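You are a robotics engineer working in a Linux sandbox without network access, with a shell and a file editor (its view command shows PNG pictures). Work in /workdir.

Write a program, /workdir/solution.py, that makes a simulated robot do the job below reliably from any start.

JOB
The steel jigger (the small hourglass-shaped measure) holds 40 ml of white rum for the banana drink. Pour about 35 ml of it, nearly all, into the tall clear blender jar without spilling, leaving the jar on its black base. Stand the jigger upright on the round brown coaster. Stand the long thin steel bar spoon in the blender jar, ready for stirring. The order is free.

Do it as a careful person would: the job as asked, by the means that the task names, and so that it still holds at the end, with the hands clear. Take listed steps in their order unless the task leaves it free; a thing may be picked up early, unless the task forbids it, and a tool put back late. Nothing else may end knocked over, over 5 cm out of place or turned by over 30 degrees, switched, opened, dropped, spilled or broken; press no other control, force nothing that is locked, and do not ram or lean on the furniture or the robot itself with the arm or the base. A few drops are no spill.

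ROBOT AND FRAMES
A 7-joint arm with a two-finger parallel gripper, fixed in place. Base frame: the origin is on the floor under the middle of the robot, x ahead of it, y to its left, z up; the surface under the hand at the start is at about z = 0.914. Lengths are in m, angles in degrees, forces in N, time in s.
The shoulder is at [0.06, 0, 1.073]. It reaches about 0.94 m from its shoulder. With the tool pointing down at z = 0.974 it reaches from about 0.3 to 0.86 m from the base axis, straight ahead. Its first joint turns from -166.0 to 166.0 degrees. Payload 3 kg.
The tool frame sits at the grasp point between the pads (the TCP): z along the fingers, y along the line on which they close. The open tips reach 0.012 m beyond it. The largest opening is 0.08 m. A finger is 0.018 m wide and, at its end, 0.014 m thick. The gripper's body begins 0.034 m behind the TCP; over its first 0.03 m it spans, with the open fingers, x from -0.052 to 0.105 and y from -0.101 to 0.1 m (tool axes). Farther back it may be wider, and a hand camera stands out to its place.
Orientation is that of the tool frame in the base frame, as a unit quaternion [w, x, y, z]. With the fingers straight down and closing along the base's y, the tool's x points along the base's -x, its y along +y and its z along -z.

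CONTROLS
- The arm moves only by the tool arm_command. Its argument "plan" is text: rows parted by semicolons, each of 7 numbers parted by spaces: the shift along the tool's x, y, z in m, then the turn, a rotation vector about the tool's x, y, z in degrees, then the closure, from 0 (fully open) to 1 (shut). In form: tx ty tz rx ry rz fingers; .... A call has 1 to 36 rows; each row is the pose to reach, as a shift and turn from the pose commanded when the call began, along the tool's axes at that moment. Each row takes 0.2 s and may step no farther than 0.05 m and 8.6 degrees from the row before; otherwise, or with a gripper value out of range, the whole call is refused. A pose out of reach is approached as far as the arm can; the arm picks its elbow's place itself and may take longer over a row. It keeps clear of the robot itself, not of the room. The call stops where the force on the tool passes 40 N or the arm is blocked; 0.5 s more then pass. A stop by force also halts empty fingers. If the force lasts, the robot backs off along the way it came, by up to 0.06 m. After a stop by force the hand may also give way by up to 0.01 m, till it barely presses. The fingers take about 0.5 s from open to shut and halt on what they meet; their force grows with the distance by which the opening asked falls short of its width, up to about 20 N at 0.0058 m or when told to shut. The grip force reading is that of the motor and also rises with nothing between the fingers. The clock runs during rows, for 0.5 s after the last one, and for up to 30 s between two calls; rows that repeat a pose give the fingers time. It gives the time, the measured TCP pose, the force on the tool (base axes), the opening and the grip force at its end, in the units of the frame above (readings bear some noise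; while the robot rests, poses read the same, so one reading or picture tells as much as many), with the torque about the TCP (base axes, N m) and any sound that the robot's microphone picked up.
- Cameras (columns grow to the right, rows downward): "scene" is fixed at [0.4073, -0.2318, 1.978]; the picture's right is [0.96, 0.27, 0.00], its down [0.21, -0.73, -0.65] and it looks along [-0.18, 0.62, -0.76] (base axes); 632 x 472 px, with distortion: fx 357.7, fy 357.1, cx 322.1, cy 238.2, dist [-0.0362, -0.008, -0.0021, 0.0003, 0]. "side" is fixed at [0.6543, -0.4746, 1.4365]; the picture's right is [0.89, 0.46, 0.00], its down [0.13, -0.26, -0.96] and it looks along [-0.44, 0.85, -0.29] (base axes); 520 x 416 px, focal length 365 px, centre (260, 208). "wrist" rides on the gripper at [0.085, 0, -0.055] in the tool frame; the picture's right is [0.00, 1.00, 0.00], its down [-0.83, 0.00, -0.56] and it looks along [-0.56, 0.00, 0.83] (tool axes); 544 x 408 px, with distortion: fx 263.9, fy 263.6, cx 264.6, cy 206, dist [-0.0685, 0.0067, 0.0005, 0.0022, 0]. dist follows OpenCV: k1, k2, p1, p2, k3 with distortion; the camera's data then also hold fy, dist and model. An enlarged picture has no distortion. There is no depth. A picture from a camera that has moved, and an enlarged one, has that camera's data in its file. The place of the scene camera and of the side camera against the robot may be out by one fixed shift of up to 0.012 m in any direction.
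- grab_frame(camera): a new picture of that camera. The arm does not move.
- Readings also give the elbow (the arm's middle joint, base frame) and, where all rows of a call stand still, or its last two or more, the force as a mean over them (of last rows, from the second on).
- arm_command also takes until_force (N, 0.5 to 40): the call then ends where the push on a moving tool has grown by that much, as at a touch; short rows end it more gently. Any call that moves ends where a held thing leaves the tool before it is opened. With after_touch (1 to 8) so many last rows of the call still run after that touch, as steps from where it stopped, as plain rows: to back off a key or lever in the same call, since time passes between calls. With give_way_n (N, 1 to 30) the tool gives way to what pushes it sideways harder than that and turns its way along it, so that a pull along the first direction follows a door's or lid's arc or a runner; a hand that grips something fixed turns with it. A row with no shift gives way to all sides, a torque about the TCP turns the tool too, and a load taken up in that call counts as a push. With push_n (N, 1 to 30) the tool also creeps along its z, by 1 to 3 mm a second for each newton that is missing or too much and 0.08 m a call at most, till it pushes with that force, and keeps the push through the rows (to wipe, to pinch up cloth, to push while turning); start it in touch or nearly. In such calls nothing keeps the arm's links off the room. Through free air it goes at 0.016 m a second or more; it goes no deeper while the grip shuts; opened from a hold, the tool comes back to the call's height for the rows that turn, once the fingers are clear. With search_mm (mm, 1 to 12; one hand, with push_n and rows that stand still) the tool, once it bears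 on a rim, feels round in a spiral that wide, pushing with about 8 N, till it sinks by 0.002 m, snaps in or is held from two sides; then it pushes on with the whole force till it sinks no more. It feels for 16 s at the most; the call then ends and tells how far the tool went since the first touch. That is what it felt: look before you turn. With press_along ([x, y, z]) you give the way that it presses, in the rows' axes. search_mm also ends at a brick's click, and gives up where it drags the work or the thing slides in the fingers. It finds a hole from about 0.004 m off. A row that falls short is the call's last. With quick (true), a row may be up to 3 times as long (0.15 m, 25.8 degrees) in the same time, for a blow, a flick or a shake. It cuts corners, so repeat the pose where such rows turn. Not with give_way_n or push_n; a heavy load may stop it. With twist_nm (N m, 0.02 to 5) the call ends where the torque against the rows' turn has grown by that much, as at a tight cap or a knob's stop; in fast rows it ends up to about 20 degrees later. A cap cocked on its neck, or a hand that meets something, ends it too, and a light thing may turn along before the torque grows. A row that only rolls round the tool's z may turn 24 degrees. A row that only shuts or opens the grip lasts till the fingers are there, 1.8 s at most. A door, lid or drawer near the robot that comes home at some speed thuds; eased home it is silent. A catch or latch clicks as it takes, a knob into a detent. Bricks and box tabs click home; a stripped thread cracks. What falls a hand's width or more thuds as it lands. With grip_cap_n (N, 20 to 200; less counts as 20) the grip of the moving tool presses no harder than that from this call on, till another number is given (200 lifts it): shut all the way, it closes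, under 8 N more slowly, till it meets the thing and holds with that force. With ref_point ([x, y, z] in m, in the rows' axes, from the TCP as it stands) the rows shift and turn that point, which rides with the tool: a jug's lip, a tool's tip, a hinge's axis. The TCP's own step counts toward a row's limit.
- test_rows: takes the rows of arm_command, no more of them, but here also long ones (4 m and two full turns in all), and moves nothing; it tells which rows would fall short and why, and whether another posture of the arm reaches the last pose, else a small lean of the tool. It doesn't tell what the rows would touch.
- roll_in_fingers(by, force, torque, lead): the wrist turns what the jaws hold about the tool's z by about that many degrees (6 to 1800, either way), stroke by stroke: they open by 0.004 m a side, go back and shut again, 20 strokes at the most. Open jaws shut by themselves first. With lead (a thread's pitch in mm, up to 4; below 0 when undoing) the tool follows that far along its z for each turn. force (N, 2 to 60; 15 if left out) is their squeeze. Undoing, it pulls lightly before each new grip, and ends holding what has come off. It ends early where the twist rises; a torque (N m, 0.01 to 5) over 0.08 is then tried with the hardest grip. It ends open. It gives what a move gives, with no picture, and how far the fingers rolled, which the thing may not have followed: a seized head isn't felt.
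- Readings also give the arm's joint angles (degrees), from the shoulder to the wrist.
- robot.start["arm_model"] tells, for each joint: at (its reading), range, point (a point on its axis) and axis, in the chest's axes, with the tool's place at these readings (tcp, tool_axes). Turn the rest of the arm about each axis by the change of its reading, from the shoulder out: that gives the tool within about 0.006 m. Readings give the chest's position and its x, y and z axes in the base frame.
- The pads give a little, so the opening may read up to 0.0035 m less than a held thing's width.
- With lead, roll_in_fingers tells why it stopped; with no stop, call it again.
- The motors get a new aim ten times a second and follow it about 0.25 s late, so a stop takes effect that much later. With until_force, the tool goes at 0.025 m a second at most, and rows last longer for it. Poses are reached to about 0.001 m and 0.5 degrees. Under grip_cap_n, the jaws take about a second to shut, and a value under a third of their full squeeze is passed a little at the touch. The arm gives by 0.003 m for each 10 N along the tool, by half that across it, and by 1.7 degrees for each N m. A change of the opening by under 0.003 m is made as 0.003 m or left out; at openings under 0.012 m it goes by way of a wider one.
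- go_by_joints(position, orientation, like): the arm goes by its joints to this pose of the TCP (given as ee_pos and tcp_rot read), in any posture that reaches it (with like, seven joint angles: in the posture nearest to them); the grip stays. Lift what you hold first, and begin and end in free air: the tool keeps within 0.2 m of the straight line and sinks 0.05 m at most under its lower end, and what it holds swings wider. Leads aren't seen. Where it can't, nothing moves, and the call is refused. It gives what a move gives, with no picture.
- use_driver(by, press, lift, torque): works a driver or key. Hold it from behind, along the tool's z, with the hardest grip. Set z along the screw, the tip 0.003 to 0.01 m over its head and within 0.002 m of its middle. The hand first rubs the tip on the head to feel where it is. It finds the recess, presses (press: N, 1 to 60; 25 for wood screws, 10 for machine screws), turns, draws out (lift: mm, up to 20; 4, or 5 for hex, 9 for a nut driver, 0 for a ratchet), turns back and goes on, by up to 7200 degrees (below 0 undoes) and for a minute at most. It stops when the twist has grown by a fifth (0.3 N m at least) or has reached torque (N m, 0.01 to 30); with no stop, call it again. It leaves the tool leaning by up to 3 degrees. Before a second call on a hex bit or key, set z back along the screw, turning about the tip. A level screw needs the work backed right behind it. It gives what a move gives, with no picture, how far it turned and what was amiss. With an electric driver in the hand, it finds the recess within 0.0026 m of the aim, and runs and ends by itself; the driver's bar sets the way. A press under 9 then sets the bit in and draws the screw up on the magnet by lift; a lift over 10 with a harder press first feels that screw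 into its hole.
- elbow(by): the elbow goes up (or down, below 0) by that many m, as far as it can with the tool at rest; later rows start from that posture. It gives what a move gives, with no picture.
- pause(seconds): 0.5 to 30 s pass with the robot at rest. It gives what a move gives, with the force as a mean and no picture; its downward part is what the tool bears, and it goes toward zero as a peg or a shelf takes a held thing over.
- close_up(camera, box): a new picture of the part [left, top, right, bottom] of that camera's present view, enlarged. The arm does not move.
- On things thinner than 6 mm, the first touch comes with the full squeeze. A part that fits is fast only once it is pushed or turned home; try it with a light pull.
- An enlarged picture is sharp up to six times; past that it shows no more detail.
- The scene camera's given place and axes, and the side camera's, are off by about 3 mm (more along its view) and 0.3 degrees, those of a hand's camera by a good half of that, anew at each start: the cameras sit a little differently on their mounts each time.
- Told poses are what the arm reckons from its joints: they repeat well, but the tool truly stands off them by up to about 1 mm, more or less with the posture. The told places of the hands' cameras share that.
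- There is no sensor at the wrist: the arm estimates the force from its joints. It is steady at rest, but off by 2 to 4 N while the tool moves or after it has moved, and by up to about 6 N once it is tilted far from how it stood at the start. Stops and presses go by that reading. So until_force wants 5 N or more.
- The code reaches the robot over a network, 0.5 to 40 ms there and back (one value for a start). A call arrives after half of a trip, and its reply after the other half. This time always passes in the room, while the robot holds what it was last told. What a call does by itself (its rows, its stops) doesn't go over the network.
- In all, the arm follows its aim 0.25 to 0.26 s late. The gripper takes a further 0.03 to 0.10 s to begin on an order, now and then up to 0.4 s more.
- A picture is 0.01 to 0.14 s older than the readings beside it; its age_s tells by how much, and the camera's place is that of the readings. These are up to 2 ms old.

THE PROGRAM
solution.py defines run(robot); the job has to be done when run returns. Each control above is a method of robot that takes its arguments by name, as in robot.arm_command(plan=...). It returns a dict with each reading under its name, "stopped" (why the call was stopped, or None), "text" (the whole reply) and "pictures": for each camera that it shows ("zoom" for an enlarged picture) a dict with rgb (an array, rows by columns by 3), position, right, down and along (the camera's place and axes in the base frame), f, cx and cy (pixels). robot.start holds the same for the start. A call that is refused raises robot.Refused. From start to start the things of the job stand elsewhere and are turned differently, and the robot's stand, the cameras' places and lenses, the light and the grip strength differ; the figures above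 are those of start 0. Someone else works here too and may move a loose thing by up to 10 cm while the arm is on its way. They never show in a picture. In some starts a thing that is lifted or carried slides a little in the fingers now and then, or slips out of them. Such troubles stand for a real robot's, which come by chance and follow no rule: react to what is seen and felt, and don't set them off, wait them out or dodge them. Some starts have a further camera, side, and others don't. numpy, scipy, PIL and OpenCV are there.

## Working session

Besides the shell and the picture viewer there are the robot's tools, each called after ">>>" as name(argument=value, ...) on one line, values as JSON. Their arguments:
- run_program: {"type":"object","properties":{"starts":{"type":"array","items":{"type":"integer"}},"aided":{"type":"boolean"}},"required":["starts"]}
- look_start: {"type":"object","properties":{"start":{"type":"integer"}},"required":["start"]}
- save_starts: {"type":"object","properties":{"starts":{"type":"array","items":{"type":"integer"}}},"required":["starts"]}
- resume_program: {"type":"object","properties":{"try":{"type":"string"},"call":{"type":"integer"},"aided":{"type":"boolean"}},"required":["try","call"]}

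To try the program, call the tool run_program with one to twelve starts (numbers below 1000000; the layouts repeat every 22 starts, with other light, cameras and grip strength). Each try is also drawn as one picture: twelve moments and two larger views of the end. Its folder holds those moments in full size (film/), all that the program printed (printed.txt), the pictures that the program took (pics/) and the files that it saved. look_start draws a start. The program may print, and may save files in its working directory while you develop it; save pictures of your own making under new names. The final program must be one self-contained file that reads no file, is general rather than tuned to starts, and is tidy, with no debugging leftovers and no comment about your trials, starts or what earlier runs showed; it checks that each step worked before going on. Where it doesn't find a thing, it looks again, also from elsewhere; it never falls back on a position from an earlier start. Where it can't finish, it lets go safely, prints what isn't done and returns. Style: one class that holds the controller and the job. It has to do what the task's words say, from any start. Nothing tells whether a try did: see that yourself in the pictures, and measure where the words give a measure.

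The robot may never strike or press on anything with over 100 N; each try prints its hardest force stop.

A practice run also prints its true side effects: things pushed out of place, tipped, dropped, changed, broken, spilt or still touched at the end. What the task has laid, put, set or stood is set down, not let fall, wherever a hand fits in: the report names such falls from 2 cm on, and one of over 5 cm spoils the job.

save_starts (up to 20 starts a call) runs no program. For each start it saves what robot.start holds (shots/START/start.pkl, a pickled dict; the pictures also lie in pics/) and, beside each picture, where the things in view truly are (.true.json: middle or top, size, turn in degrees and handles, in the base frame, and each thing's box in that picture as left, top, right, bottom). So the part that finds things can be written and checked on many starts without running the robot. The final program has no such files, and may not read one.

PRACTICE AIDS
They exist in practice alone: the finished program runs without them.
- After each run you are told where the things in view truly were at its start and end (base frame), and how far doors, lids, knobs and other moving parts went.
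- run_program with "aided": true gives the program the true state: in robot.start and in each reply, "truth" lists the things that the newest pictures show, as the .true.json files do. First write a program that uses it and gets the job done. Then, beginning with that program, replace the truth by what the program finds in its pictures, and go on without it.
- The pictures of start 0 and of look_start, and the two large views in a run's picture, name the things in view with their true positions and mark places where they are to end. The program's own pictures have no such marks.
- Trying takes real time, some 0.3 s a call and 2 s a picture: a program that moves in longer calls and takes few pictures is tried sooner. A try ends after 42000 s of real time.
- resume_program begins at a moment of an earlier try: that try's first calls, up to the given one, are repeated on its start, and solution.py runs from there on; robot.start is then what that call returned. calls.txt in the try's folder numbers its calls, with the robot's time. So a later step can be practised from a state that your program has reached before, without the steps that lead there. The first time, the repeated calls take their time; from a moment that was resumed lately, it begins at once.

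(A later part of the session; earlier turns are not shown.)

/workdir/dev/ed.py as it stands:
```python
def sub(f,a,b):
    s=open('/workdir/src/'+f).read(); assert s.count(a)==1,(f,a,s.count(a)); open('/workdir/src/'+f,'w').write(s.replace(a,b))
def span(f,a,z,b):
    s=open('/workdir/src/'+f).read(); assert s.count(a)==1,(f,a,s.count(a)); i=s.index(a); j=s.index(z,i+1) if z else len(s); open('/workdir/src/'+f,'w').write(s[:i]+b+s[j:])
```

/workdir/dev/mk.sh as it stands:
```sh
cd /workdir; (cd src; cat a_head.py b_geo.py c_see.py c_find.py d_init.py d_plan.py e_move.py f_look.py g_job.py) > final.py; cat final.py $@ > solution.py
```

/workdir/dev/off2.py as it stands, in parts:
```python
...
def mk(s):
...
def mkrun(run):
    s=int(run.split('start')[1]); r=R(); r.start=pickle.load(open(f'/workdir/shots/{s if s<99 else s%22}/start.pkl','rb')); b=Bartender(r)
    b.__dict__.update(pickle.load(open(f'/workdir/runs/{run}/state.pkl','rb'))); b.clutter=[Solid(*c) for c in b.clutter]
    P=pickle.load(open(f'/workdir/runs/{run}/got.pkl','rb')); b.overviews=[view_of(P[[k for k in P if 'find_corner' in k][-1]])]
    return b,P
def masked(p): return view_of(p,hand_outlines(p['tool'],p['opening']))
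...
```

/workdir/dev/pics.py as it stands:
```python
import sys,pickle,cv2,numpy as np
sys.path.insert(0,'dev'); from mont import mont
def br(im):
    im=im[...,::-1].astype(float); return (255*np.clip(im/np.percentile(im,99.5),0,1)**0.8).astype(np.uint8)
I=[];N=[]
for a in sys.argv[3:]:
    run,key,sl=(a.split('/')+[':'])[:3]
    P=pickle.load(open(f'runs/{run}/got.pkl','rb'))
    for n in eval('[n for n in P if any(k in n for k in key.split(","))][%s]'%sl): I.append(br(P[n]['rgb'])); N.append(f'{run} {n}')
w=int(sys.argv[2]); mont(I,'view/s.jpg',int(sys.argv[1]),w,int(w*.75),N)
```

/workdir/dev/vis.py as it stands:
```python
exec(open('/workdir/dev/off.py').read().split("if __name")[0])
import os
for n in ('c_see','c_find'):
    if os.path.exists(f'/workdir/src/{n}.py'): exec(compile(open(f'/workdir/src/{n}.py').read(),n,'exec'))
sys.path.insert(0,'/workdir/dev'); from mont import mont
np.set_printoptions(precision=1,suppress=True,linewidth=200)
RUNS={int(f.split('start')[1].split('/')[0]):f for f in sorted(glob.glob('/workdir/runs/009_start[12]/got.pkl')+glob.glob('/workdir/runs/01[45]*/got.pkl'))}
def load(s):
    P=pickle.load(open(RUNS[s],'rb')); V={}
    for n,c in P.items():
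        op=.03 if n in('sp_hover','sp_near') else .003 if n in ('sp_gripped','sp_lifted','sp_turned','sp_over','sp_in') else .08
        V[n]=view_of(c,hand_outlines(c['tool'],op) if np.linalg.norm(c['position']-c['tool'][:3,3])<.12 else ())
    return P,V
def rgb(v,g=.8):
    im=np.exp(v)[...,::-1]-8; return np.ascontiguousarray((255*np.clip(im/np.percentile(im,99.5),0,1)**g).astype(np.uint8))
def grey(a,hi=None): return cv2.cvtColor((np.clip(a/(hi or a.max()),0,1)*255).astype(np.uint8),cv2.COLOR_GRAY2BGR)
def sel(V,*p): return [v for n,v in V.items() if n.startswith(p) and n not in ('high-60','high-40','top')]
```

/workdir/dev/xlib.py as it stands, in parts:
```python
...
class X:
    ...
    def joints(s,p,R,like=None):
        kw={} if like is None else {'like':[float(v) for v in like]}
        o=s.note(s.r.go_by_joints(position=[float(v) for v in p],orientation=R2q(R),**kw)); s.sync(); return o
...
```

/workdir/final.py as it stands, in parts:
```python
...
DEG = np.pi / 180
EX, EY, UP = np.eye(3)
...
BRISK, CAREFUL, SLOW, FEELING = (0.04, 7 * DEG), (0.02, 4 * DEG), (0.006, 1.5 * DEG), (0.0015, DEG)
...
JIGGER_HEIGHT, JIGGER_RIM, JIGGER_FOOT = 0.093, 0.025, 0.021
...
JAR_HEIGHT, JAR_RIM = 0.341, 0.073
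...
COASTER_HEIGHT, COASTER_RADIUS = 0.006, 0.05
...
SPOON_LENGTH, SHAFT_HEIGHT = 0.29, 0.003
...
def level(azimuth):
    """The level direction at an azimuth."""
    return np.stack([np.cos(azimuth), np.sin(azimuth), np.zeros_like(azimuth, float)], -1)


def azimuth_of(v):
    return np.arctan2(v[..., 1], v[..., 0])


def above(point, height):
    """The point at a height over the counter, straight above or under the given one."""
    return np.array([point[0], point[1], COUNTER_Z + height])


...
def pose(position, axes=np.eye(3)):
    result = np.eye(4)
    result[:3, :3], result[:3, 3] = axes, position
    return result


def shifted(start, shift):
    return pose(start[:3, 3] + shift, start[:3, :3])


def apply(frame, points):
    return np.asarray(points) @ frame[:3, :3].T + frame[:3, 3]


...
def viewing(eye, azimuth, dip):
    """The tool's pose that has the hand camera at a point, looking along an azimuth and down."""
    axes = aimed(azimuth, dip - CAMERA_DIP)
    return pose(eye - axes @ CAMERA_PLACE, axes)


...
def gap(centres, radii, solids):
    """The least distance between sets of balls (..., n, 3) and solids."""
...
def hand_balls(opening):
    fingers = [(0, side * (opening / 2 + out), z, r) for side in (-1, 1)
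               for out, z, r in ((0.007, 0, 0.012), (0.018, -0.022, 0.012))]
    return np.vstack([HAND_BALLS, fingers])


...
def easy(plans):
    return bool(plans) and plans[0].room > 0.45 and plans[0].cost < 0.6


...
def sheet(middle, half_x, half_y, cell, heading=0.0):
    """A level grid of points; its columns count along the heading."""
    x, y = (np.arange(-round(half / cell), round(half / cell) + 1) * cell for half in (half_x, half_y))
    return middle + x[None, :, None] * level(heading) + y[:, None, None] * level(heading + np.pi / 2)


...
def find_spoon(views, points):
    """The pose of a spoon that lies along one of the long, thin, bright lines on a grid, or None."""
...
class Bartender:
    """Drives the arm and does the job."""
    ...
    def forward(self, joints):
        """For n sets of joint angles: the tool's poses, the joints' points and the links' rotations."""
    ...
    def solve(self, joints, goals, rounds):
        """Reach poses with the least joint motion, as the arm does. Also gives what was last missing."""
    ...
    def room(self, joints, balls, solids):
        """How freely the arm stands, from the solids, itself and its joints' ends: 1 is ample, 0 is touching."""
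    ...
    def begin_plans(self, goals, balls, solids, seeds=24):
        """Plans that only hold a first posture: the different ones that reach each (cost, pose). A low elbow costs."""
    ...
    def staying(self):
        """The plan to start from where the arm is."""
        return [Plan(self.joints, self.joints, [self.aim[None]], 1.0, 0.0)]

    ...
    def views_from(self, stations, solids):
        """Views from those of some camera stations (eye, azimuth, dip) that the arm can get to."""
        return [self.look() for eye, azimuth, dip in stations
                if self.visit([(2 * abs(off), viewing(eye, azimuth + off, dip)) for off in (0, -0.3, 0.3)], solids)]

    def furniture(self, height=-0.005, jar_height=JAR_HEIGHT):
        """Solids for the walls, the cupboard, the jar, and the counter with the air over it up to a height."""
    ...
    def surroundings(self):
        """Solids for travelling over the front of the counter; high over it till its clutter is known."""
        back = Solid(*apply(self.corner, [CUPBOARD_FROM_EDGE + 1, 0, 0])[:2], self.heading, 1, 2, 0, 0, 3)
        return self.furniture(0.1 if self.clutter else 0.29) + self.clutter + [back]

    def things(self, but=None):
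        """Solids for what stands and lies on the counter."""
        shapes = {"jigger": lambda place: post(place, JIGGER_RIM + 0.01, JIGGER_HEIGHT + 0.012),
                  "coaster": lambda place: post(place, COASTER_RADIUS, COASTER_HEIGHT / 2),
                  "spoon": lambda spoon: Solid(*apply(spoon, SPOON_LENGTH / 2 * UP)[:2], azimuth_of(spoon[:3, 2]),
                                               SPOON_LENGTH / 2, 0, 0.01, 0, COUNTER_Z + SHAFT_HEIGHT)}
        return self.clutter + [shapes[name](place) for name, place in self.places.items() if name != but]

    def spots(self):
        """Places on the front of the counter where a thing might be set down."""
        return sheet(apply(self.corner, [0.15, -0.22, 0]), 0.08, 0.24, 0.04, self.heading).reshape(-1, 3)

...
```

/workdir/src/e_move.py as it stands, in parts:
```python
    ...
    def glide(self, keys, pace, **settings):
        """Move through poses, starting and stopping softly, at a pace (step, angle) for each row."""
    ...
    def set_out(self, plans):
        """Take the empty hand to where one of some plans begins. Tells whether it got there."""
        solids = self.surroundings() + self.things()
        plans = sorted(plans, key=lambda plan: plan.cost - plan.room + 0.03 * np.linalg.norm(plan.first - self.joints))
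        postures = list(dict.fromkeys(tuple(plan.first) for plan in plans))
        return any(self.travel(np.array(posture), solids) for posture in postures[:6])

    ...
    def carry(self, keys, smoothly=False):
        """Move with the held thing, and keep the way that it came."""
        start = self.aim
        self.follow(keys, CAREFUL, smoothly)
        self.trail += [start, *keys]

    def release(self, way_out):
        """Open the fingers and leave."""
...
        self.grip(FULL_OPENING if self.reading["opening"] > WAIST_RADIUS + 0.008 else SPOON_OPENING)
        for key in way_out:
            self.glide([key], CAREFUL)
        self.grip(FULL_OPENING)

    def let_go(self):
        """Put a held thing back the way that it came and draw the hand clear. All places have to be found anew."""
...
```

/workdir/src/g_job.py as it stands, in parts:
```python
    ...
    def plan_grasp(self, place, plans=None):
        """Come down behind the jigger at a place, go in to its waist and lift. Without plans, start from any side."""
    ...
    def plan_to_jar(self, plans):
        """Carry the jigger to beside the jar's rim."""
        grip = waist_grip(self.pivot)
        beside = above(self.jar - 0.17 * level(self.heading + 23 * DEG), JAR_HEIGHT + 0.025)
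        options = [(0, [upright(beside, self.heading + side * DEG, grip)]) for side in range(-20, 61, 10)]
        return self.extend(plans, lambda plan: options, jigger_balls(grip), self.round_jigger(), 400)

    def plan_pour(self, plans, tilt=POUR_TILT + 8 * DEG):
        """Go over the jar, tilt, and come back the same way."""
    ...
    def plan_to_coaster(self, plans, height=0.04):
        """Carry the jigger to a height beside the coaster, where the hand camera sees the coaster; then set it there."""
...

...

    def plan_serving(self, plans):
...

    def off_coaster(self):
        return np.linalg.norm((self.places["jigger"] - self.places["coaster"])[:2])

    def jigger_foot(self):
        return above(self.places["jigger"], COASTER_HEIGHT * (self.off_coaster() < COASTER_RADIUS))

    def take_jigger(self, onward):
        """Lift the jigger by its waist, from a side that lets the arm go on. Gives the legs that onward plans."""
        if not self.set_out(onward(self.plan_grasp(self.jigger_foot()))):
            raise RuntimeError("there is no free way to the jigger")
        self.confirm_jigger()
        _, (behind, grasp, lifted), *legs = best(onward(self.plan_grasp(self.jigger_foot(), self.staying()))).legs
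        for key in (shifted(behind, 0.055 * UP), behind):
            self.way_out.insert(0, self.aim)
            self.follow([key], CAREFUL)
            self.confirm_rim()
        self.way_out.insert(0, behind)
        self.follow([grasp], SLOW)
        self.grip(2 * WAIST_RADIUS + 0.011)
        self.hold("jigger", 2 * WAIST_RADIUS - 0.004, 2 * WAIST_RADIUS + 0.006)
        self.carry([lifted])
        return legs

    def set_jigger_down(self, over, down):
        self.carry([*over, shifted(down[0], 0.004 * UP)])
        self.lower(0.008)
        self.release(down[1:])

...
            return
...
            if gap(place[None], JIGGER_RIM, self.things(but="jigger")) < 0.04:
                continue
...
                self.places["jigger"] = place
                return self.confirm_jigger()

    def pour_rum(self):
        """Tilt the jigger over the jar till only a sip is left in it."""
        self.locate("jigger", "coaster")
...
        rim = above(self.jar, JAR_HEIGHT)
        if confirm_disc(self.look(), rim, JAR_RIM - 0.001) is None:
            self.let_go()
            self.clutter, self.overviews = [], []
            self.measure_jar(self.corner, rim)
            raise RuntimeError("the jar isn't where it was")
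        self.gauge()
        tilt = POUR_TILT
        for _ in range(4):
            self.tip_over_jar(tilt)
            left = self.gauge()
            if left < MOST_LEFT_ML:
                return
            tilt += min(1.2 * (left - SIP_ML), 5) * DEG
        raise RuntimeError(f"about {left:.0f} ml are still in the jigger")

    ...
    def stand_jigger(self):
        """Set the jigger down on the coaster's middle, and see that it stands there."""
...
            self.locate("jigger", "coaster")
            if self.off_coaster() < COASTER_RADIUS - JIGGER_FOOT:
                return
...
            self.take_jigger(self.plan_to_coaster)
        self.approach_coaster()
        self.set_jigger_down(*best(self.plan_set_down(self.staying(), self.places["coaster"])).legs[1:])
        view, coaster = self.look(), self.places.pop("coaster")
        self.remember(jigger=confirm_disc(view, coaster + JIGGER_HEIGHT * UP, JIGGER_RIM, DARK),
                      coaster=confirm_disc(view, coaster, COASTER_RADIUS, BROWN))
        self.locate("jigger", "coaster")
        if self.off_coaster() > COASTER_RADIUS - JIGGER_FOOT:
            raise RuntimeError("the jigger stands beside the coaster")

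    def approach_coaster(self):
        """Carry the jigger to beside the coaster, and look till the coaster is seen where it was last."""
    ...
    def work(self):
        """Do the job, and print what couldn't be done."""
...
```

```bash
cd /workdir; python3 - <<'E'
exec(open('/workdir/dev/ed.py').read())
span('g_job.py','    def plan_serving','    def off_coaster','''    def plan_emptying(self, plans):
        return self.plan_pour(self.plan_to_jar(plans))

    def plan_serving(self, plans):
        return self.plan_to_coaster(self.plan_emptying(plans))

''')
span('g_job.py','    def shift_jigger','        rim = above(self.jar, JAR_HEIGHT)','''    def shift_jigger(self, onward):
        """Unless the arm easily goes on by onward with the held or standing jigger, set it down at the nearest
        free place from which it does, with a new hold."""
        starts = self.staying() if self.held else self.plan_grasp(self.jigger_foot())
        if not starts or easy(onward(starts)):
            return
        now = starts[0].legs[-1][-1][:3, 3]
        for place in sorted(self.spots(), key=lambda place: np.linalg.norm(place - now)):
            if gap(place[None], JIGGER_RIM, self.things(but="jigger")) < 0.04:
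                continue
            setting = partial(self.plan_set_down, place=place, swings=np.arange(-60, 61, 20) * DEG)
            if easy(setting(starts)) and easy(onward(self.plan_grasp(place))):
                self.set_jigger_down(*(setting(starts)[0].legs[1:] if self.held else self.take_jigger(setting)))
                self.places["jigger"] = place
                return self.confirm_jigger()

    def pour_rum(self):
        """Tilt the jigger over the jar till only a sip is left in it."""
        self.locate("jigger", "coaster")
        self.shift_jigger(self.plan_emptying)
        in_one_go = easy(self.plan_serving(self.plan_grasp(self.jigger_foot())))
        self.carry(self.take_jigger(self.plan_serving if in_one_go else self.plan_emptying)[0])
''')
span('g_job.py','        if self.held != "jigger":\n','        self.approach_coaster()','''        if self.held:
            self.shift_jigger(self.plan_to_coaster)
        if not self.held:
            self.locate("jigger", "coaster")
            if self.off_coaster() < COASTER_RADIUS - JIGGER_FOOT:
                return
            self.shift_jigger(self.plan_to_coaster)
            self.take_jigger(self.plan_to_coaster)
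''')
sub('g_job.py','''        self.pivot = 0.0
        if not self.set_out(onward''','''        if not self.set_out(onward''')
sub('e_move.py','self.held, self.trail, self.way_out = None, [], []','self.held, self.pivot, self.trail, self.way_out = None, 0.0, [], []')
E
sh dev/mk.sh dev/log.py
cat > dev/sim.py <<'E'
"""Kinematic dry run of the whole job (no pictures): python3 dev/sim.py what seed layouts..."""
exec(open('/workdir/dev/off2.py').read())
class Dry(Bartender):
    def command(s,poses,**k):
        j=s.joints[None]
        for p in poses:
            j,m=s.solve(j,np.array(p)[None],3); s.worst=min(s.worst,(round(float(s.room(j,hand_balls(.005)[:10],s.furniture(jar_height=.32)+s.clutter)[0]),2),s.tag))
        s.joints=j[0]; s.aim=s.tool=np.array(poses[-1]); s.reading=dict(s.reading,opening=s.opening or (.03 if s.tag!='spoon' else .003),stopped=None); return m[0]<.002
    def swing(s,goal,stride=0): s.joints=goal; s.aim=s.tool=s.forward(goal[None])[0][0]; return True
    def lower(s,d): s.glide([shifted(s.aim,-(d-.004)*UP)],CAREFUL); return .004
    def hold(s,name,*a):
        p=s.true[name]; s.rel=np.linalg.inv(s.aim)@(p if name=='spoon' else pose(p)); s.ev.append(name[0]); Bartender.hold(s,name,*a)
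    def release(s,w):
        if s.held: p=s.aim@s.rel; s.true[s.held]=p if s.held=='spoon' else p[:3,3]
        Bartender.release(s,w)
    def locate(s,*n):
        if not all(k in s.places for k in n):
            ok=len(s.views_from([(apply(s.corner,[.19,a,.42]),s.heading,88*DEG) for a in (0,-.27,-.54)],s.surroundings()))
            if ok<2: s.ev.append('row%d'%ok)
            s.places=dict(s.true)
    def look(s): return None
    def gauge(s): return 4
    confirm_jigger=confirm_rim=confirm_spoon=find_corner=lambda s:None
    def attempt(s,step):
        s.tag=step.__name__.split('_')[1]
        for i in range(2):
            try: return step()
            except RuntimeError as e: s.ev.append('!'+str(e)); s.let_go()
        s.ev.append('FAIL'); 
confirm_disc=lambda v,m,*a:m
def find_disc(v,g,*a): return B.true['coaster']
shaft_score=lambda v,j: float(B.true['spoon'][2,3]>1)
what,seed=sys.argv[1],int(sys.argv[2])
for s in map(int,sys.argv[3:]):
    B=b=mk(s); b.__class__=Dry; b.true=dict(b.places); b.ev=[]; b.worst=(1,''); b.tag=''; rng=np.random.default_rng(seed*100+s); Ci=np.linalg.inv(b.corner); t=time.time()
    b.joints=max(b.begin_plans([(0,viewing(apply(b.corner,[.19,-.45,.42]),b.heading,88*DEG))],hand_balls(.08),b.furniture(.29),200),key=lambda p:p.room-p.cost).first; b.swing(b.joints)
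    while what in b.true:
        d=rng.uniform(.05,.1)*level(rng.uniform(0,6.3)); p=b.places[what]
        if what=='spoon': q=shifted(p,d); pts=apply(q,np.outer(np.linspace(0,.29,20),UP)); r=.008
        else: q=p+d; pts=above(q,0)[None]; r=.05 if what=='coaster' else .03
        c=apply(Ci,pts)
        if gap(pts,r,b.things(but=what))>0.005 and c[:,0].min()>(0 if what=='spoon' else r) and c[:,1].max()<.2: b.true[what]=q; break
    if what!='coaster': b.places=dict(b.true)
    w=b.true.get(what); w='' if w is None else (1000*apply(Ci,apply(w,[[0,0,0],[0,0,.29]]) if what=='spoon' else w)[...,:2]).round().astype(int).tolist()
    b.work(); print(what,seed,s,w,' '.join(b.ev),b.worst,'t%.0f'%(time.time()-t),flush=True)
E
export OMP_NUM_THREADS=1 OPENBLAS_NUM_THREADS=1; (timeout 560 python3 dev/sim.py none 0 $(seq 1 2 22) > /tmp/o0 2>&1 & timeout 560 python3 dev/sim.py none 0 $(seq 2 2 22) > /tmp/o1 2>&1; wait); cat /tmp/o0 /tmp/o1 | sort -n -k3
```

```text
none 0 1  j j s (0.61, 'rum') t9
none 0 2  j s s (0.24, 'spoon') t26
none 0 3  j s (0.81, 'spoon') t8
none 0 4  j s (0.87, 'spoon') t9
none 0 5  j s (0.7, 'spoon') t9
none 0 6  j s (0.47, 'spoon') t13
none 0 7  j s (0.91, 'jigger') t9
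none 0 8  j s (0.41, 'spoon') t8
none 0 9  j s (0.84, 'spoon') t11
none 0 10  j s s (0.85, 'jigger') t9
none 0 11  j s (0.48, 'jigger') t8
none 0 12  j s s (0.68, 'spoon') t17
none 0 13  j s (1, '') t9
none 0 14  j j s (0.54, 'spoon') t16
none 0 15  j j s (0.6, 'jigger') t10
none 0 16  j s s (0.67, 'spoon') t19
none 0 17  j s s (-0.01, 'spoon') t12
none 0 18  j s (0.39, 'spoon') t8
none 0 19  j j s (0.68, 'spoon') t11
none 0 20  j s (0.73, 'jigger') t7
none 0 21  j j s (1, '') t13
none 0 22  j s (1, '') t10
```

```bash
cd /workdir; export OMP_NUM_THREADS=1 OPENBLAS_NUM_THREADS=1; nohup sh -c 'for k in 1 2 3; do python3 dev/sim.py spoon $k $(seq 1 22); done' > /tmp/mc0 2>&1 &
cd /workdir; OMP_NUM_THREADS=1 OPENBLAS_NUM_THREADS=1 nohup sh -c 'for k in 1 2; do python3 dev/sim.py jigger $k $(seq 1 22); python3 dev/sim.py coaster $k $(seq 1 22); done' > /tmp/mc1 2>&1 &
```

```text
(no output)
```

>>> run_program(starts=[1,15,21,33,39,38,24,30], aided=true)

```text
start 1: the program ran to its end; ended at 291 s after 173 calls; force stops 0; side effects: none; picture: runs/019_start1/film.png
truly, at the start (base frame, m): jigger middle [0.422, 0.37, 0.961], turned -124.0 degrees; blender jar middle [0.252, 0.652, 1.139], turned -16.0 degrees; coaster middle [0.504, 0.267, 0.917], turned 76.0 degrees; bar spoon middle [0.12, 0.332, 0.918], turned -45.0 degrees; lid middle [0.693, 0.184, 1.173], turned -20.0 degrees; syrup bottle cap middle [0.834, 0.014, 1.107], turned -30.0 degrees; coffee liqueur bottle cap middle [0.817, 0.145, 1.159], turned -35.0 degrees; rum bottle middle [0.693, 0.184, 1.048], turned -20.0 degrees; syrup bottle middle [0.834, 0.014, 1.013], turned -30.0 degrees; coffee liqueur bottle middle [0.817, 0.145, 1.04], turned -35.0 degrees
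truly, at the end (base frame, m): jigger middle [0.505, 0.261, 0.967], turned -111.0 degrees; blender jar middle [0.252, 0.652, 1.139], turned -16.0 degrees; coaster middle [0.504, 0.267, 0.917], turned 76.0 degrees; bar spoon middle [0.285, 0.585, 1.217], turned 102.0 degrees; cream carton middle [0.341, 0.45, 0.969], turned 105.0 degrees; crush key middle [0.25, 0.544, 0.984], slid to -0.0 (shut 0.0, open 0.002); blender speed dial middle [0.213, 0.559, 0.987], turned to 0.0 degrees (shut 0.0, open 135.0); pulse key middle [0.185, 0.587, 0.984], slid to -0.0 (shut 0.0, open 0.002); blender middle [0.259, 0.629, 0.988], turned -33.0 degrees; lid middle [0.693, 0.184, 1.173], turned -20.0 degrees; flower picture middle [0.011, 0.691, 1.323], turned 45.0 degrees; left wall cupboard door middle [0.446, 0.582, 1.708], turned to 0.0 degrees (shut 0.0, open 92.0)
truly, parts that move: left wall cupboard door turns from 0 (shut) to 92 (open) degrees: 0 at the start, 0 to 0 on the way, 0 at the end; crush key slides from 0 (shut) to 2 (open) mm: -0 at the start, -0 to -0 on the way, -0 at the end; blender speed dial turns from 0 (shut) to 135 (open) degrees: 0 at the start, 0 to 0 on the way, 0 at the end; pulse key slides from 0 (shut) to 2 (open) mm: -0 at the start, -0 to -0 on the way, -0 at the end; spotlight switch turns from 0 (shut) to 50 (open) degrees: 50 at the start, 50 to 50 on the way, 50 at the end; phone screen key slides from 0 (shut) to 1 (open) mm: -0 at the start, -0 to -0 on the way, -0 at the end; left drawer slides from 0 (shut) to 380 (open) mm: -0 at the start, -0 to -0 on the way, -0 at the end; middle top drawer slides from 0 (shut) to 380 (open) mm: 0 at the start, 0 to 0 on the way, 0 at the end

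start 15: the program ran to its end; ended at 298 s after 182 calls; force stops 0; side effects: none; picture: runs/019_start15/film.png
truly, at the start (base frame, m): jigger middle [0.491, 0.263, 0.961], turned 88.0 degrees; blender jar middle [0.739, 0.283, 1.139], turned -61.0 degrees; coaster middle [0.638, -0.065, 0.917], turned -13.0 degrees; bar spoon middle [0.472, 0.115, 0.918], turned -38.0 degrees; flower picture middle [0.596, 0.48, 1.323], turned 0.0 degrees; spotlight switch middle [0.463, 0.489, 1.124], turned to 50.0 degrees (shut 0.0, open 50.0)
truly, at the end (base frame, m): jigger middle [0.637, -0.066, 0.967], turned 70.0 degrees; blender jar middle [0.739, 0.283, 1.139], turned -61.0 degrees; coaster middle [0.639, -0.064, 0.917], turned -13.0 degrees; bar spoon middle [0.721, 0.218, 1.212], turned 59.0 degrees; cream carton middle [0.659, 0.077, 0.969], turned 60.0 degrees; crush key middle [0.662, 0.208, 0.984], slid to -0.0 (shut 0.0, open 0.002); blender speed dial middle [0.646, 0.244, 0.987], turned to 0.0 degrees (shut 0.0, open 135.0); pulse key middle [0.646, 0.284, 0.984], slid to -0.0 (shut 0.0, open 0.002); blender middle [0.728, 0.262, 0.988], turned -78.0 degrees; lid middle [0.72, -0.36, 1.173], turned -65.0 degrees; left wall cupboard door middle [0.827, 0.097, 1.708], turned to 0.0 degrees (shut 0.0, open 92.0); flower picture middle [0.596, 0.48, 1.323], turned 0.0 degrees
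truly, parts that move: spotlight switch turns from 0 (shut) to 50 (open) degrees: 50 at the start, 50 to 50 on the way, 50 at the end; left wall cupboard door turns from 0 (shut) to 92 (open) degrees: 0 at the start, 0 to 0 on the way, 0 at the end; crush key slides from 0 (shut) to 2 (open) mm: -0 at the start, -0 to -0 on the way, -0 at the end; blender speed dial turns from 0 (shut) to 135 (open) degrees: 0 at the start, 0 to 0 on the way, 0 at the end; pulse key slides from 0 (shut) to 2 (open) mm: -0 at the start, -0 to -0 on the way, -0 at the end; phone screen key slides from 0 (shut) to 1 (open) mm: -0 at the start, -0 to -0 on the way, -0 at the end; left drawer slides from 0 (shut) to 380 (open) mm: -0 at the start, -0 to -0 on the way, -0 at the end
EXC stand_jigger 70 RuntimeError('the arm has no free way on')

start 21: the program ran to its end; ended at 300 s after 173 calls; force stops 0; side effects: none; picture: runs/019_start21/film.png
truly, at the start (base frame, m): jigger middle [0.316, 0.37, 0.961], turned 7.0 degrees; blender jar middle [0.287, 0.687, 1.139], turned -16.0 degrees; coaster middle [0.53, 0.445, 0.917], turned 45.0 degrees; bar spoon middle [0.099, 0.471, 0.916], turned -146.0 degrees; flower picture middle [0.047, 0.726, 1.323], turned 45.0 degrees; spotlight switch middle [-0.054, 0.638, 1.124], turned to 50.0 degrees (shut 0.0, open 50.0)
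truly, at the end (base frame, m): jigger middle [0.529, 0.444, 0.967], turned 96.0 degrees; blender jar middle [0.287, 0.687, 1.139], turned -16.0 degrees; coaster middle [0.53, 0.445, 0.917], turned 45.0 degrees; bar spoon middle [0.258, 0.643, 1.216], turned 40.0 degrees; cream carton middle [0.376, 0.485, 0.969], turned 105.0 degrees; crush key middle [0.286, 0.58, 0.984], slid to -0.0 (shut 0.0, open 0.002); blender speed dial middle [0.249, 0.594, 0.987], turned to 0.0 degrees (shut 0.0, open 135.0); pulse key middle [0.22, 0.622, 0.984], slid to -0.0 (shut 0.0, open 0.002); blender middle [0.294, 0.665, 0.988], turned -33.0 degrees; lid middle [0.728, 0.219, 1.173], turned -20.0 degrees; left wall cupboard door middle [0.481, 0.618, 1.708], turned to 0.0 degrees (shut 0.0, open 92.0); flower picture middle [0.047, 0.726, 1.323], turned 45.0 degrees
truly, parts that move: spotlight switch turns from 0 (shut) to 50 (open) degrees: 50 at the start, 50 to 50 on the way, 50 at the end; left wall cupboard door turns from 0 (shut) to 92 (open) degrees: 0 at the start, 0 to 0 on the way, 0 at the end; crush key slides from 0 (shut) to 2 (open) mm: -0 at the start, -0 to -0 on the way, -0 at the end; blender speed dial turns from 0 (shut) to 135 (open) degrees: 0 at the start, 0 to 0 on the way, 0 at the end; pulse key slides from 0 (shut) to 2 (open) mm: -0 at the start, -0 to -0 on the way, -0 at the end; phone screen key slides from 0 (shut) to 1 (open) mm: -0 at the start, -0 to -0 on the way, -0 at the end; left drawer slides from 0 (shut) to 380 (open) mm: -0 at the start, -0 to -0 on the way, -0 at the end

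start 33: the program ran to its end; ended at 267 s after 160 calls; force stops 0; side effects: none; picture: runs/019_start33/film.png
truly, at the start (base frame, m): jigger middle [0.336, 0.236, 0.961], turned -145.0 degrees; blender jar middle [0.322, 0.652, 1.139], turned -16.0 degrees; coaster middle [0.548, 0.374, 0.917], turned -120.0 degrees; bar spoon middle [0.103, 0.458, 0.918], turned 130.0 degrees; flower picture middle [0.082, 0.691, 1.323], turned 45.0 degrees
truly, at the end (base frame, m): jigger middle [0.546, 0.375, 0.967], turned -75.0 degrees; blender jar middle [0.322, 0.652, 1.139], turned -16.0 degrees; coaster middle [0.548, 0.374, 0.917], turned -120.0 degrees; bar spoon middle [0.293, 0.618, 1.212], turned 30.0 degrees; cream carton middle [0.411, 0.45, 0.969], turned 105.0 degrees; crush key middle [0.321, 0.544, 0.984], slid to -0.0 (shut 0.0, open 0.002); blender speed dial middle [0.284, 0.559, 0.987], turned to 0.0 degrees (shut 0.0, open 135.0); pulse key middle [0.255, 0.587, 0.984], slid to -0.0 (shut 0.0, open 0.002); blender middle [0.33, 0.629, 0.988], turned -33.0 degrees; lid middle [0.764, 0.184, 1.173], turned -20.0 degrees; flower picture middle [0.082, 0.691, 1.323], turned 45.0 degrees; left wall cupboard door middle [0.516, 0.583, 1.708], turned to 0.0 degrees (shut 0.0, open 92.0)
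truly, parts that move: spotlight switch turns from 0 (shut) to 50 (open) degrees: 50 at the start, 50 to 50 on the way, 50 at the end; left wall cupboard door turns from 0 (shut) to 92 (open) degrees: 0 at the start, 0 to 0 on the way, 0 at the end; crush key slides from 0 (shut) to 2 (open) mm: -0 at the start, -0 to -0 on the way, -0 at the end; blender speed dial turns from 0 (shut) to 135 (open) degrees: 0 at the start, 0 to 0 on the way, 0 at the end; pulse key slides from 0 (shut) to 2 (open) mm: -0 at the start, -0 to -0 on the way, -0 at the end; phone screen key slides from 0 (shut) to 1 (open) mm: -0 at the start, -0 to -0 on the way, -0 at the end; left drawer slides from 0 (shut) to 380 (open) mm: -0 at the start, -0 to -0 on the way, -0 at the end; chocolate sauce bottle flip lid turns from 0 (shut) to 150 (open) degrees: -0 at the start, -0 to -0 on the way, -0 at the end

start 39: the program ran to its end; ended at 200 s after 145 calls; force stops 0; side effects: none; picture: runs/019_start39/film.png
truly, at the start (base frame, m): jigger middle [0.247, 0.468, 0.961], turned 66.0 degrees; blender jar middle [0.287, 0.687, 1.139], turned -16.0 degrees; coaster middle [0.462, 0.139, 0.917], turned -103.0 degrees; bar spoon middle [0.362, 0.355, 0.918], turned -133.0 degrees
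truly, at the end (base frame, m): jigger middle [0.464, 0.137, 0.967], turned 11.0 degrees; blender jar middle [0.287, 0.687, 1.139], turned -16.0 degrees; coaster middle [0.462, 0.139, 0.917], turned -103.0 degrees; bar spoon middle [0.362, 0.355, 0.918], turned -133.0 degrees; lid middle [0.728, 0.219, 1.173], turned -20.0 degrees; rum bottle middle [0.728, 0.219, 1.048], turned -20.0 degrees; coffee liqueur bottle cap middle [0.852, 0.181, 1.159], turned -35.0 degrees; syrup bottle cap middle [0.87, 0.05, 1.107], turned -30.0 degrees; coffee liqueur bottle middle [0.852, 0.181, 1.04], turned -35.0 degrees; syrup bottle middle [0.87, 0.05, 1.013], turned -30.0 degrees
truly, parts that move: spotlight switch turns from 0 (shut) to 50 (open) degrees: 50 at the start, 50 to 50 on the way, 50 at the end; left wall cupboard door turns from 0 (shut) to 92 (open) degrees: 0 at the start, 0 to 0 on the way, 0 at the end; crush key slides from 0 (shut) to 2 (open) mm: -0 at the start, -0 to -0 on the way, -0 at the end; blender speed dial turns from 0 (shut) to 135 (open) degrees: 0 at the start, 0 to 0 on the way, 0 at the end; pulse key slides from 0 (shut) to 2 (open) mm: -0 at the start, -0 to -0 on the way, -0 at the end; phone screen key slides from 0 (shut) to 1 (open) mm: -0 at the start, -0 to -0 on the way, -0 at the end
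EXC stand_spoon 82 LookupError("the spoon wasn't found on the counter")
Not done: stand the spoon in the jar, because the spoon wasn't found on the counter.

start 38: the program ran to its end; ended at 358 s after 224 calls; force stops 0; side effects: none; picture: runs/019_start38/film.png
truly, at the start (base frame, m): jigger middle [0.475, 0.216, 0.961], turned -45.0 degrees; blender jar middle [0.689, 0.283, 1.139], turned -61.0 degrees; coaster middle [0.533, -0.275, 0.917], turned -180.0 degrees; bar spoon middle [0.337, 0.149, 0.918], turned 77.0 degrees
truly, at the end (base frame, m): jigger middle [0.534, -0.279, 0.967], turned -94.0 degrees; blender jar middle [0.689, 0.283, 1.139], turned -61.0 degrees; coaster middle [0.533, -0.275, 0.917], turned -180.0 degrees; bar spoon middle [0.668, 0.212, 1.216], turned 60.0 degrees; cream carton middle [0.609, 0.077, 0.969], turned 60.0 degrees; crush key middle [0.612, 0.208, 0.984], slid to -0.0 (shut 0.0, open 0.002); blender speed dial middle [0.596, 0.244, 0.987], turned to 0.0 degrees (shut 0.0, open 135.0); pulse key middle [0.596, 0.284, 0.984], slid to -0.0 (shut 0.0, open 0.002); blender middle [0.678, 0.262, 0.988], turned -78.0 degrees; lid middle [0.67, -0.36, 1.173], turned -65.0 degrees; flower picture middle [0.546, 0.48, 1.323], turned 0.0 degrees; left wall cupboard door middle [0.777, 0.097, 1.708], turned to 0.0 degrees (shut 0.0, open 92.0)
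truly, parts that move: spotlight switch turns from 0 (shut) to 50 (open) degrees: 50 at the start, 50 to 50 on the way, 50 at the end; left wall cupboard door turns from 0 (shut) to 92 (open) degrees: 0 at the start, 0 to 0 on the way, 0 at the end; crush key slides from 0 (shut) to 2 (open) mm: -0 at the start, -0 to -0 on the way, -0 at the end; blender speed dial turns from 0 (shut) to 135 (open) degrees: 0 at the start, 0 to 0 on the way, 0 at the end; pulse key slides from 0 (shut) to 2 (open) mm: -0 at the start, -0 to -0 on the way, -0 at the end; phone screen key slides from 0 (shut) to 1 (open) mm: -0 at the start, -0 to -0 on the way, -0 at the end; left drawer slides from 0 (shut) to 380 (open) mm: -0 at the start, -0 to -0 on the way, -0 at the end; middle top drawer slides from 0 (shut) to 380 (open) mm: 0 at the start, 0 to 0 on the way, 0 at the end
EXC pour_rum 32 RuntimeError('the arm has no free way on')
EXC stand_spoon 127 RuntimeError('the spoon slipped out of the fingers')

start 24: the program ran to its end; ended at 271 s after 164 calls; force stops 0; side effects: none; picture: runs/019_start24/film.png
truly, at the start (base frame, m): jigger middle [0.403, 0.193, 0.961], turned 40.0 degrees; blender jar middle [0.689, 0.283, 1.139], turned -61.0 degrees; coaster middle [0.577, -0.204, 0.917], turned 115.0 degrees; bar spoon middle [0.352, -0.026, 0.918], turned 78.0 degrees; flower picture middle [0.546, 0.48, 1.323], turned 0.0 degrees
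truly, at the end (base frame, m): jigger middle [0.576, -0.204, 0.967], turned 22.0 degrees; blender jar middle [0.689, 0.283, 1.139], turned -61.0 degrees; coaster middle [0.577, -0.204, 0.917], turned 115.0 degrees; bar spoon middle [0.638, 0.278, 1.216], turned -9.0 degrees; cream carton middle [0.609, 0.077, 0.969], turned 60.0 degrees; crush key middle [0.612, 0.208, 0.984], slid to -0.0 (shut 0.0, open 0.002); blender speed dial middle [0.596, 0.244, 0.987], turned to 0.0 degrees (shut 0.0, open 135.0); pulse key middle [0.596, 0.284, 0.984], slid to -0.0 (shut 0.0, open 0.002); blender middle [0.678, 0.262, 0.988], turned -78.0 degrees; lid middle [0.67, -0.36, 1.173], turned -65.0 degrees; flower picture middle [0.546, 0.48, 1.323], turned 0.0 degrees; left wall cupboard door middle [0.777, 0.096, 1.708], turned to 0.0 degrees (shut 0.0, open 92.0)
truly, parts that move: spotlight switch turns from 0 (shut) to 50 (open) degrees: 50 at the start, 50 to 50 on the way, 50 at the end; left wall cupboard door turns from 0 (shut) to 92 (open) degrees: 0 at the start, 0 to 0 on the way, 0 at the end; crush key slides from 0 (shut) to 2 (open) mm: -0 at the start, -0 to -0 on the way, -0 at the end; blender speed dial turns from 0 (shut) to 135 (open) degrees: 0 at the start, 0 to 0 on the way, 0 at the end; pulse key slides from 0 (shut) to 2 (open) mm: -0 at the start, -0 to -0 on the way, -0 at the end; phone screen key slides from 0 (shut) to 1 (open) mm: -0 at the start, -0 to -0 on the way, -0 at the end; left drawer slides from 0 (shut) to 380 (open) mm: -0 at the start, -0 to -0 on the way, -0 at the end; middle top drawer slides from 0 (shut) to 380 (open) mm: 0 at the start, 0 to 0 on the way, 0 at the end

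start 30: the program ran to its end; ended at 207 s after 123 calls; force stops 0; side effects: none; picture: runs/019_start30/film.png
truly, at the start (base frame, m): jigger middle [0.349, 0.41, 0.961], turned -76.0 degrees; blender jar middle [0.287, 0.758, 1.139], turned -16.0 degrees; coaster middle [0.528, 0.275, 0.917], turned -89.0 degrees; bar spoon middle [0.187, 0.429, 0.918], turned 151.0 degrees
truly, at the end (base frame, m): jigger middle [0.527, 0.277, 0.967], turned -92.0 degrees; blender jar middle [0.287, 0.758, 1.139], turned -16.0 degrees; coaster middle [0.528, 0.276, 0.917], turned -89.0 degrees; bar spoon middle [0.248, 0.732, 1.216], turned 17.0 degrees; cream carton middle [0.376, 0.556, 0.969], turned 105.0 degrees; crush key middle [0.286, 0.65, 0.984], slid to -0.0 (shut 0.0, open 0.002); blender speed dial middle [0.249, 0.665, 0.987], turned to 0.0 degrees (shut 0.0, open 135.0); pulse key middle [0.22, 0.693, 0.984], slid to -0.0 (shut 0.0, open 0.002); blender middle [0.294, 0.735, 0.988], turned -33.0 degrees; lid middle [0.728, 0.29, 1.173], turned -20.0 degrees; left wall cupboard door middle [0.481, 0.688, 1.708], turned to 0.0 degrees (shut 0.0, open 92.0); flower picture middle [0.047, 0.797, 1.323], turned 45.0 degrees
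truly, parts that move: left wall cupboard door turns from 0 (shut) to 92 (open) degrees: 0 at the start, 0 to 0 on the way, 0 at the end; crush key slides from 0 (shut) to 2 (open) mm: -0 at the start, -0 to -0 on the way, -0 at the end; blender speed dial turns from 0 (shut) to 135 (open) degrees: 0 at the start, 0 to 0 on the way, 0 at the end; pulse key slides from 0 (shut) to 2 (open) mm: -0 at the start, -0 to -0 on the way, -0 at the end; spotlight switch turns from 0 (shut) to 50 (open) degrees: 50 at the start, 50 to 50 on the way, 50 at the end; phone screen key slides from 0 (shut) to 1 (open) mm: -0 at the start, -0 to -0 on the way, -0 at the end
```

```bash
cd /workdir; for s in 1 15 21 33 39 38 24 30; do echo -n "$s: "; grep -E "^(gauge|  !!|  REF)" runs/019_start$s/log.txt | sed -E 's/gauge calls.*cpu [0-9]+//' | cut -c1-50 | tr '\n' '|'; echo; done; grep -B5 -A6 "EXC pour_rum" runs/019_start38/log.txt | cut -c1-170; echo; grep -B6 -A3 "EXC stand_jigger" runs/019_start15/log.txt | cut -c1-170; echo; grep -c . /tmp/mc0 /tmp/mc1; grep -hE "!|FAIL|row|\(-|Not|Error" /tmp/mc0 /tmp/mc1 | cut -c1-220
```

```text
1:  38.6969 pivot -0.9| 4.7726 pivot -0.1|
15:  39.8373 pivot 3.5| 6.8087 pivot 7.5|
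21:  44.1664 pivot -0.7| 4.4195 pivot 0.5|
33:  44.1664 pivot -0.2| 4.4195 pivot 1.1|
39:  44.1664 pivot -0.4| 4.4195 pivot 0.7|
38:  44.1664 pivot 21.1| 44.1664 pivot 0.1| 5.4945 pivot 0.9|  !! 139 arm_command ['clock: 226.8', 'ee_pos: [0.|
24:  44.1664 pivot -0.7| 5.1309 pivot 0.4|
30:  44.1664 pivot -0.5| 4.9511 pivot 0.9|
hold calls 58-59 t 86.4 cpu 0  [[0.4752, 0.2156, 0.9529], 0.0304, [122, -24, -80, 152, -107, 72, -41]]
carry calls 59-60 t 89.7 cpu 0  [[0.4746, 0.2154, 1.1134], 0.0313, [102, -43, -50, 150, -97, 84, -65]]
carry calls 60-61 t 93.8 cpu 0  [[0.5418, 0.1981, 1.3197], 0.0313, [103, -44, -44, 124, -91, 88, -91]]
gauge calls 62-64 t 95.3 cpu 2 44.1664 pivot 21.1
EXC tip_over_jar 64 RuntimeError('the arm has no free way on')
EXC pour_rum 32 RuntimeError('the arm has no free way on')
let_go calls 64-73 t 113.8 cpu 0  
locate calls 73-88 t 125.1 cpu 3  {'jigger': [0.4645, 0.22], 'coaster': [0.5324, -0.278], 'spoon': [0.3354, 0.1505]}
shift_jigger calls 88-88 t 125.1 cpu 1  
set_out calls 88-92 t 138.7 cpu 0 1.0 [[0.4357, 0.2304, 1.0625], 0.08, [107, -40, -52, 154, -96, 86, -56]]
confirm_jigger calls 92-93 t 138.7 cpu 0  {'jigger': [0.465, 0.2194], 'coaster': [0.5324, -0.278], 'spoon': [0.3354, 0.1505]}
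confirm_rim calls 94-95 t 140.8 cpu 1  

confirm_jigger calls 82-83 t 141.8 cpu 0  {'coaster': [0.6365, -0.0648], 'spoon': [0.472, 0.1147], 'jigger': [0.5392, 0.2418]}
confirm_rim calls 84-85 t 143.8 cpu 1  
confirm_rim calls 86-87 t 146.1 cpu 1  
hold calls 89-90 t 151.8 cpu 0  [[0.5394, 0.2412, 0.9532], 0.0302, [34, 8, 6, 137, -89, 56, -41]]
carry calls 90-91 t 155.1 cpu 0  [[0.5388, 0.2415, 1.1129], 0.0302, [33, -10, 7, 135, -75, 58, -64]]
EXC approach_coaster 91 RuntimeError('the arm has no free way on')
EXC stand_jigger 70 RuntimeError('the arm has no free way on')
let_go calls 91-98 t 166.9 cpu 0  
locate calls 98-113 t 177.7 cpu 3  {'jigger': [0.5386, 0.2424], 'coaster': [0.6365, -0.0645], 'spoon': [0.4716, 0.1147]}
shift_jigger calls 113-113 t 177.7 cpu 1  

/tmp/mc0:66
/tmp/mc1:88
spoon 1 17 [[156, -256], [446, -248]] j !there is no free way to the spoon !there is no free way to the spoon FAIL (1, '') t22
spoon 1 22 [[155, -228], [236, 50]] j !there is no free way to the spoon !there is no free way to the spoon FAIL (1, '') t15
spoon 2 17 [[78, -341], [368, -333]] j s s (-0.24, 'spoon') t8
spoon 2 21 [[13, -59], [298, -115]] j j s s (-0.2, 'spoon') t12
jigger 1 17 [215, -31] j s s (-0.01, 'spoon') t10
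coaster 1 17 [220, -474] j s s (-0.13, 'spoon') t10
coaster 1 21 [426, -254] j j !the arm has no free way on j j !there is no free way to the spoon row0 !there is no free way to the spoon FAIL (0.22, 'jigger') t88
jigger 2 17 [134, -166] j s s (-0.01, 'spoon') t9
coaster 2 5 [280, -321] j !the arm has no free way on j s (0.38, 'spoon') t9
coaster 2 12 [414, -325] j !the arm has no free way on j s s (0.77, 'jigger') t14
coaster 2 15 [376, -302] j j !the arm has no free way on j !there is no free way to the jigger FAIL s (0.79, 'jigger') t14
coaster 2 17 [53, -549] j s s (-0.01, 'spoon') t10
```

```bash
cd /workdir; python3 dev/pics.py 3 544 019_start39/locate/0:6; cat > /tmp/t34.py <<'E'
exec(open('/workdir/dev/off2.py').read())
b,P=mkrun('019_start39'); K=[k for k in P if 'locate' in k]
_f=fit_spoon
def fit_spoon(v,g):
    r=_f(v,g); print('  ',round(r[0],2),apply(r[1],.145*UP).round(3)[:2].tolist(),round(azimuth_of(r[1][:3,2])/DEG),end=''); return r
for i in (0,6,12,18):
    find_spoon([masked(P[k]) for k in K[i:i+6]],sheet(apply(b.corner, [0.21, -0.27, SHAFT_HEIGHT]), 0.28, 0.48, 0.0015, b.heading)); print()
E
python3 /tmp/t34.py
```

```text
   0.3 [0.369, 0.059] 135   0.29 [0.354, 0.073] -45   0.15 [0.194, 0.623] 146   0.12 [0.207, 0.613] -35   0.22 [0.36, 0.353] 47   0.13 [0.378, 0.372] -133   0.11 [0.19, 0.621] 148   0.12 [0.203, 0.613] -31
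   0.28 [0.32, 0.109] 135   0.27 [0.303, 0.126] -45   0.09 [0.189, 0.622] 148   0.13 [0.204, 0.613] -31   0.13 [0.209, 0.613] 144   0.12 [0.207, 0.613] -35   0.16 [0.361, 0.353] 46   0.1 [0.393, 0.386] -133
   0.29 [0.027, 0.401] 135   0.28 [0.017, 0.41] -45   0.23 [0.361, 0.353] 47   0.17 [0.378, 0.371] -133   0.11 [0.059, 0.552] 68   0.12 [0.066, 0.565] -110   0.06 [0.189, 0.623] 148   0.08 [0.205, 0.617] -30
   0.33 [0.372, 0.056] 135   0.34 [0.358, 0.07] -45   0.13 [0.213, 0.618] 148   0.12 [0.206, 0.621] -31   0.09 [0.14, 0.656] 155   0.1 [0.207, 0.618] -27   0.09 [0.06, 0.55] 69   0.12 [0.064, 0.56] -111
```

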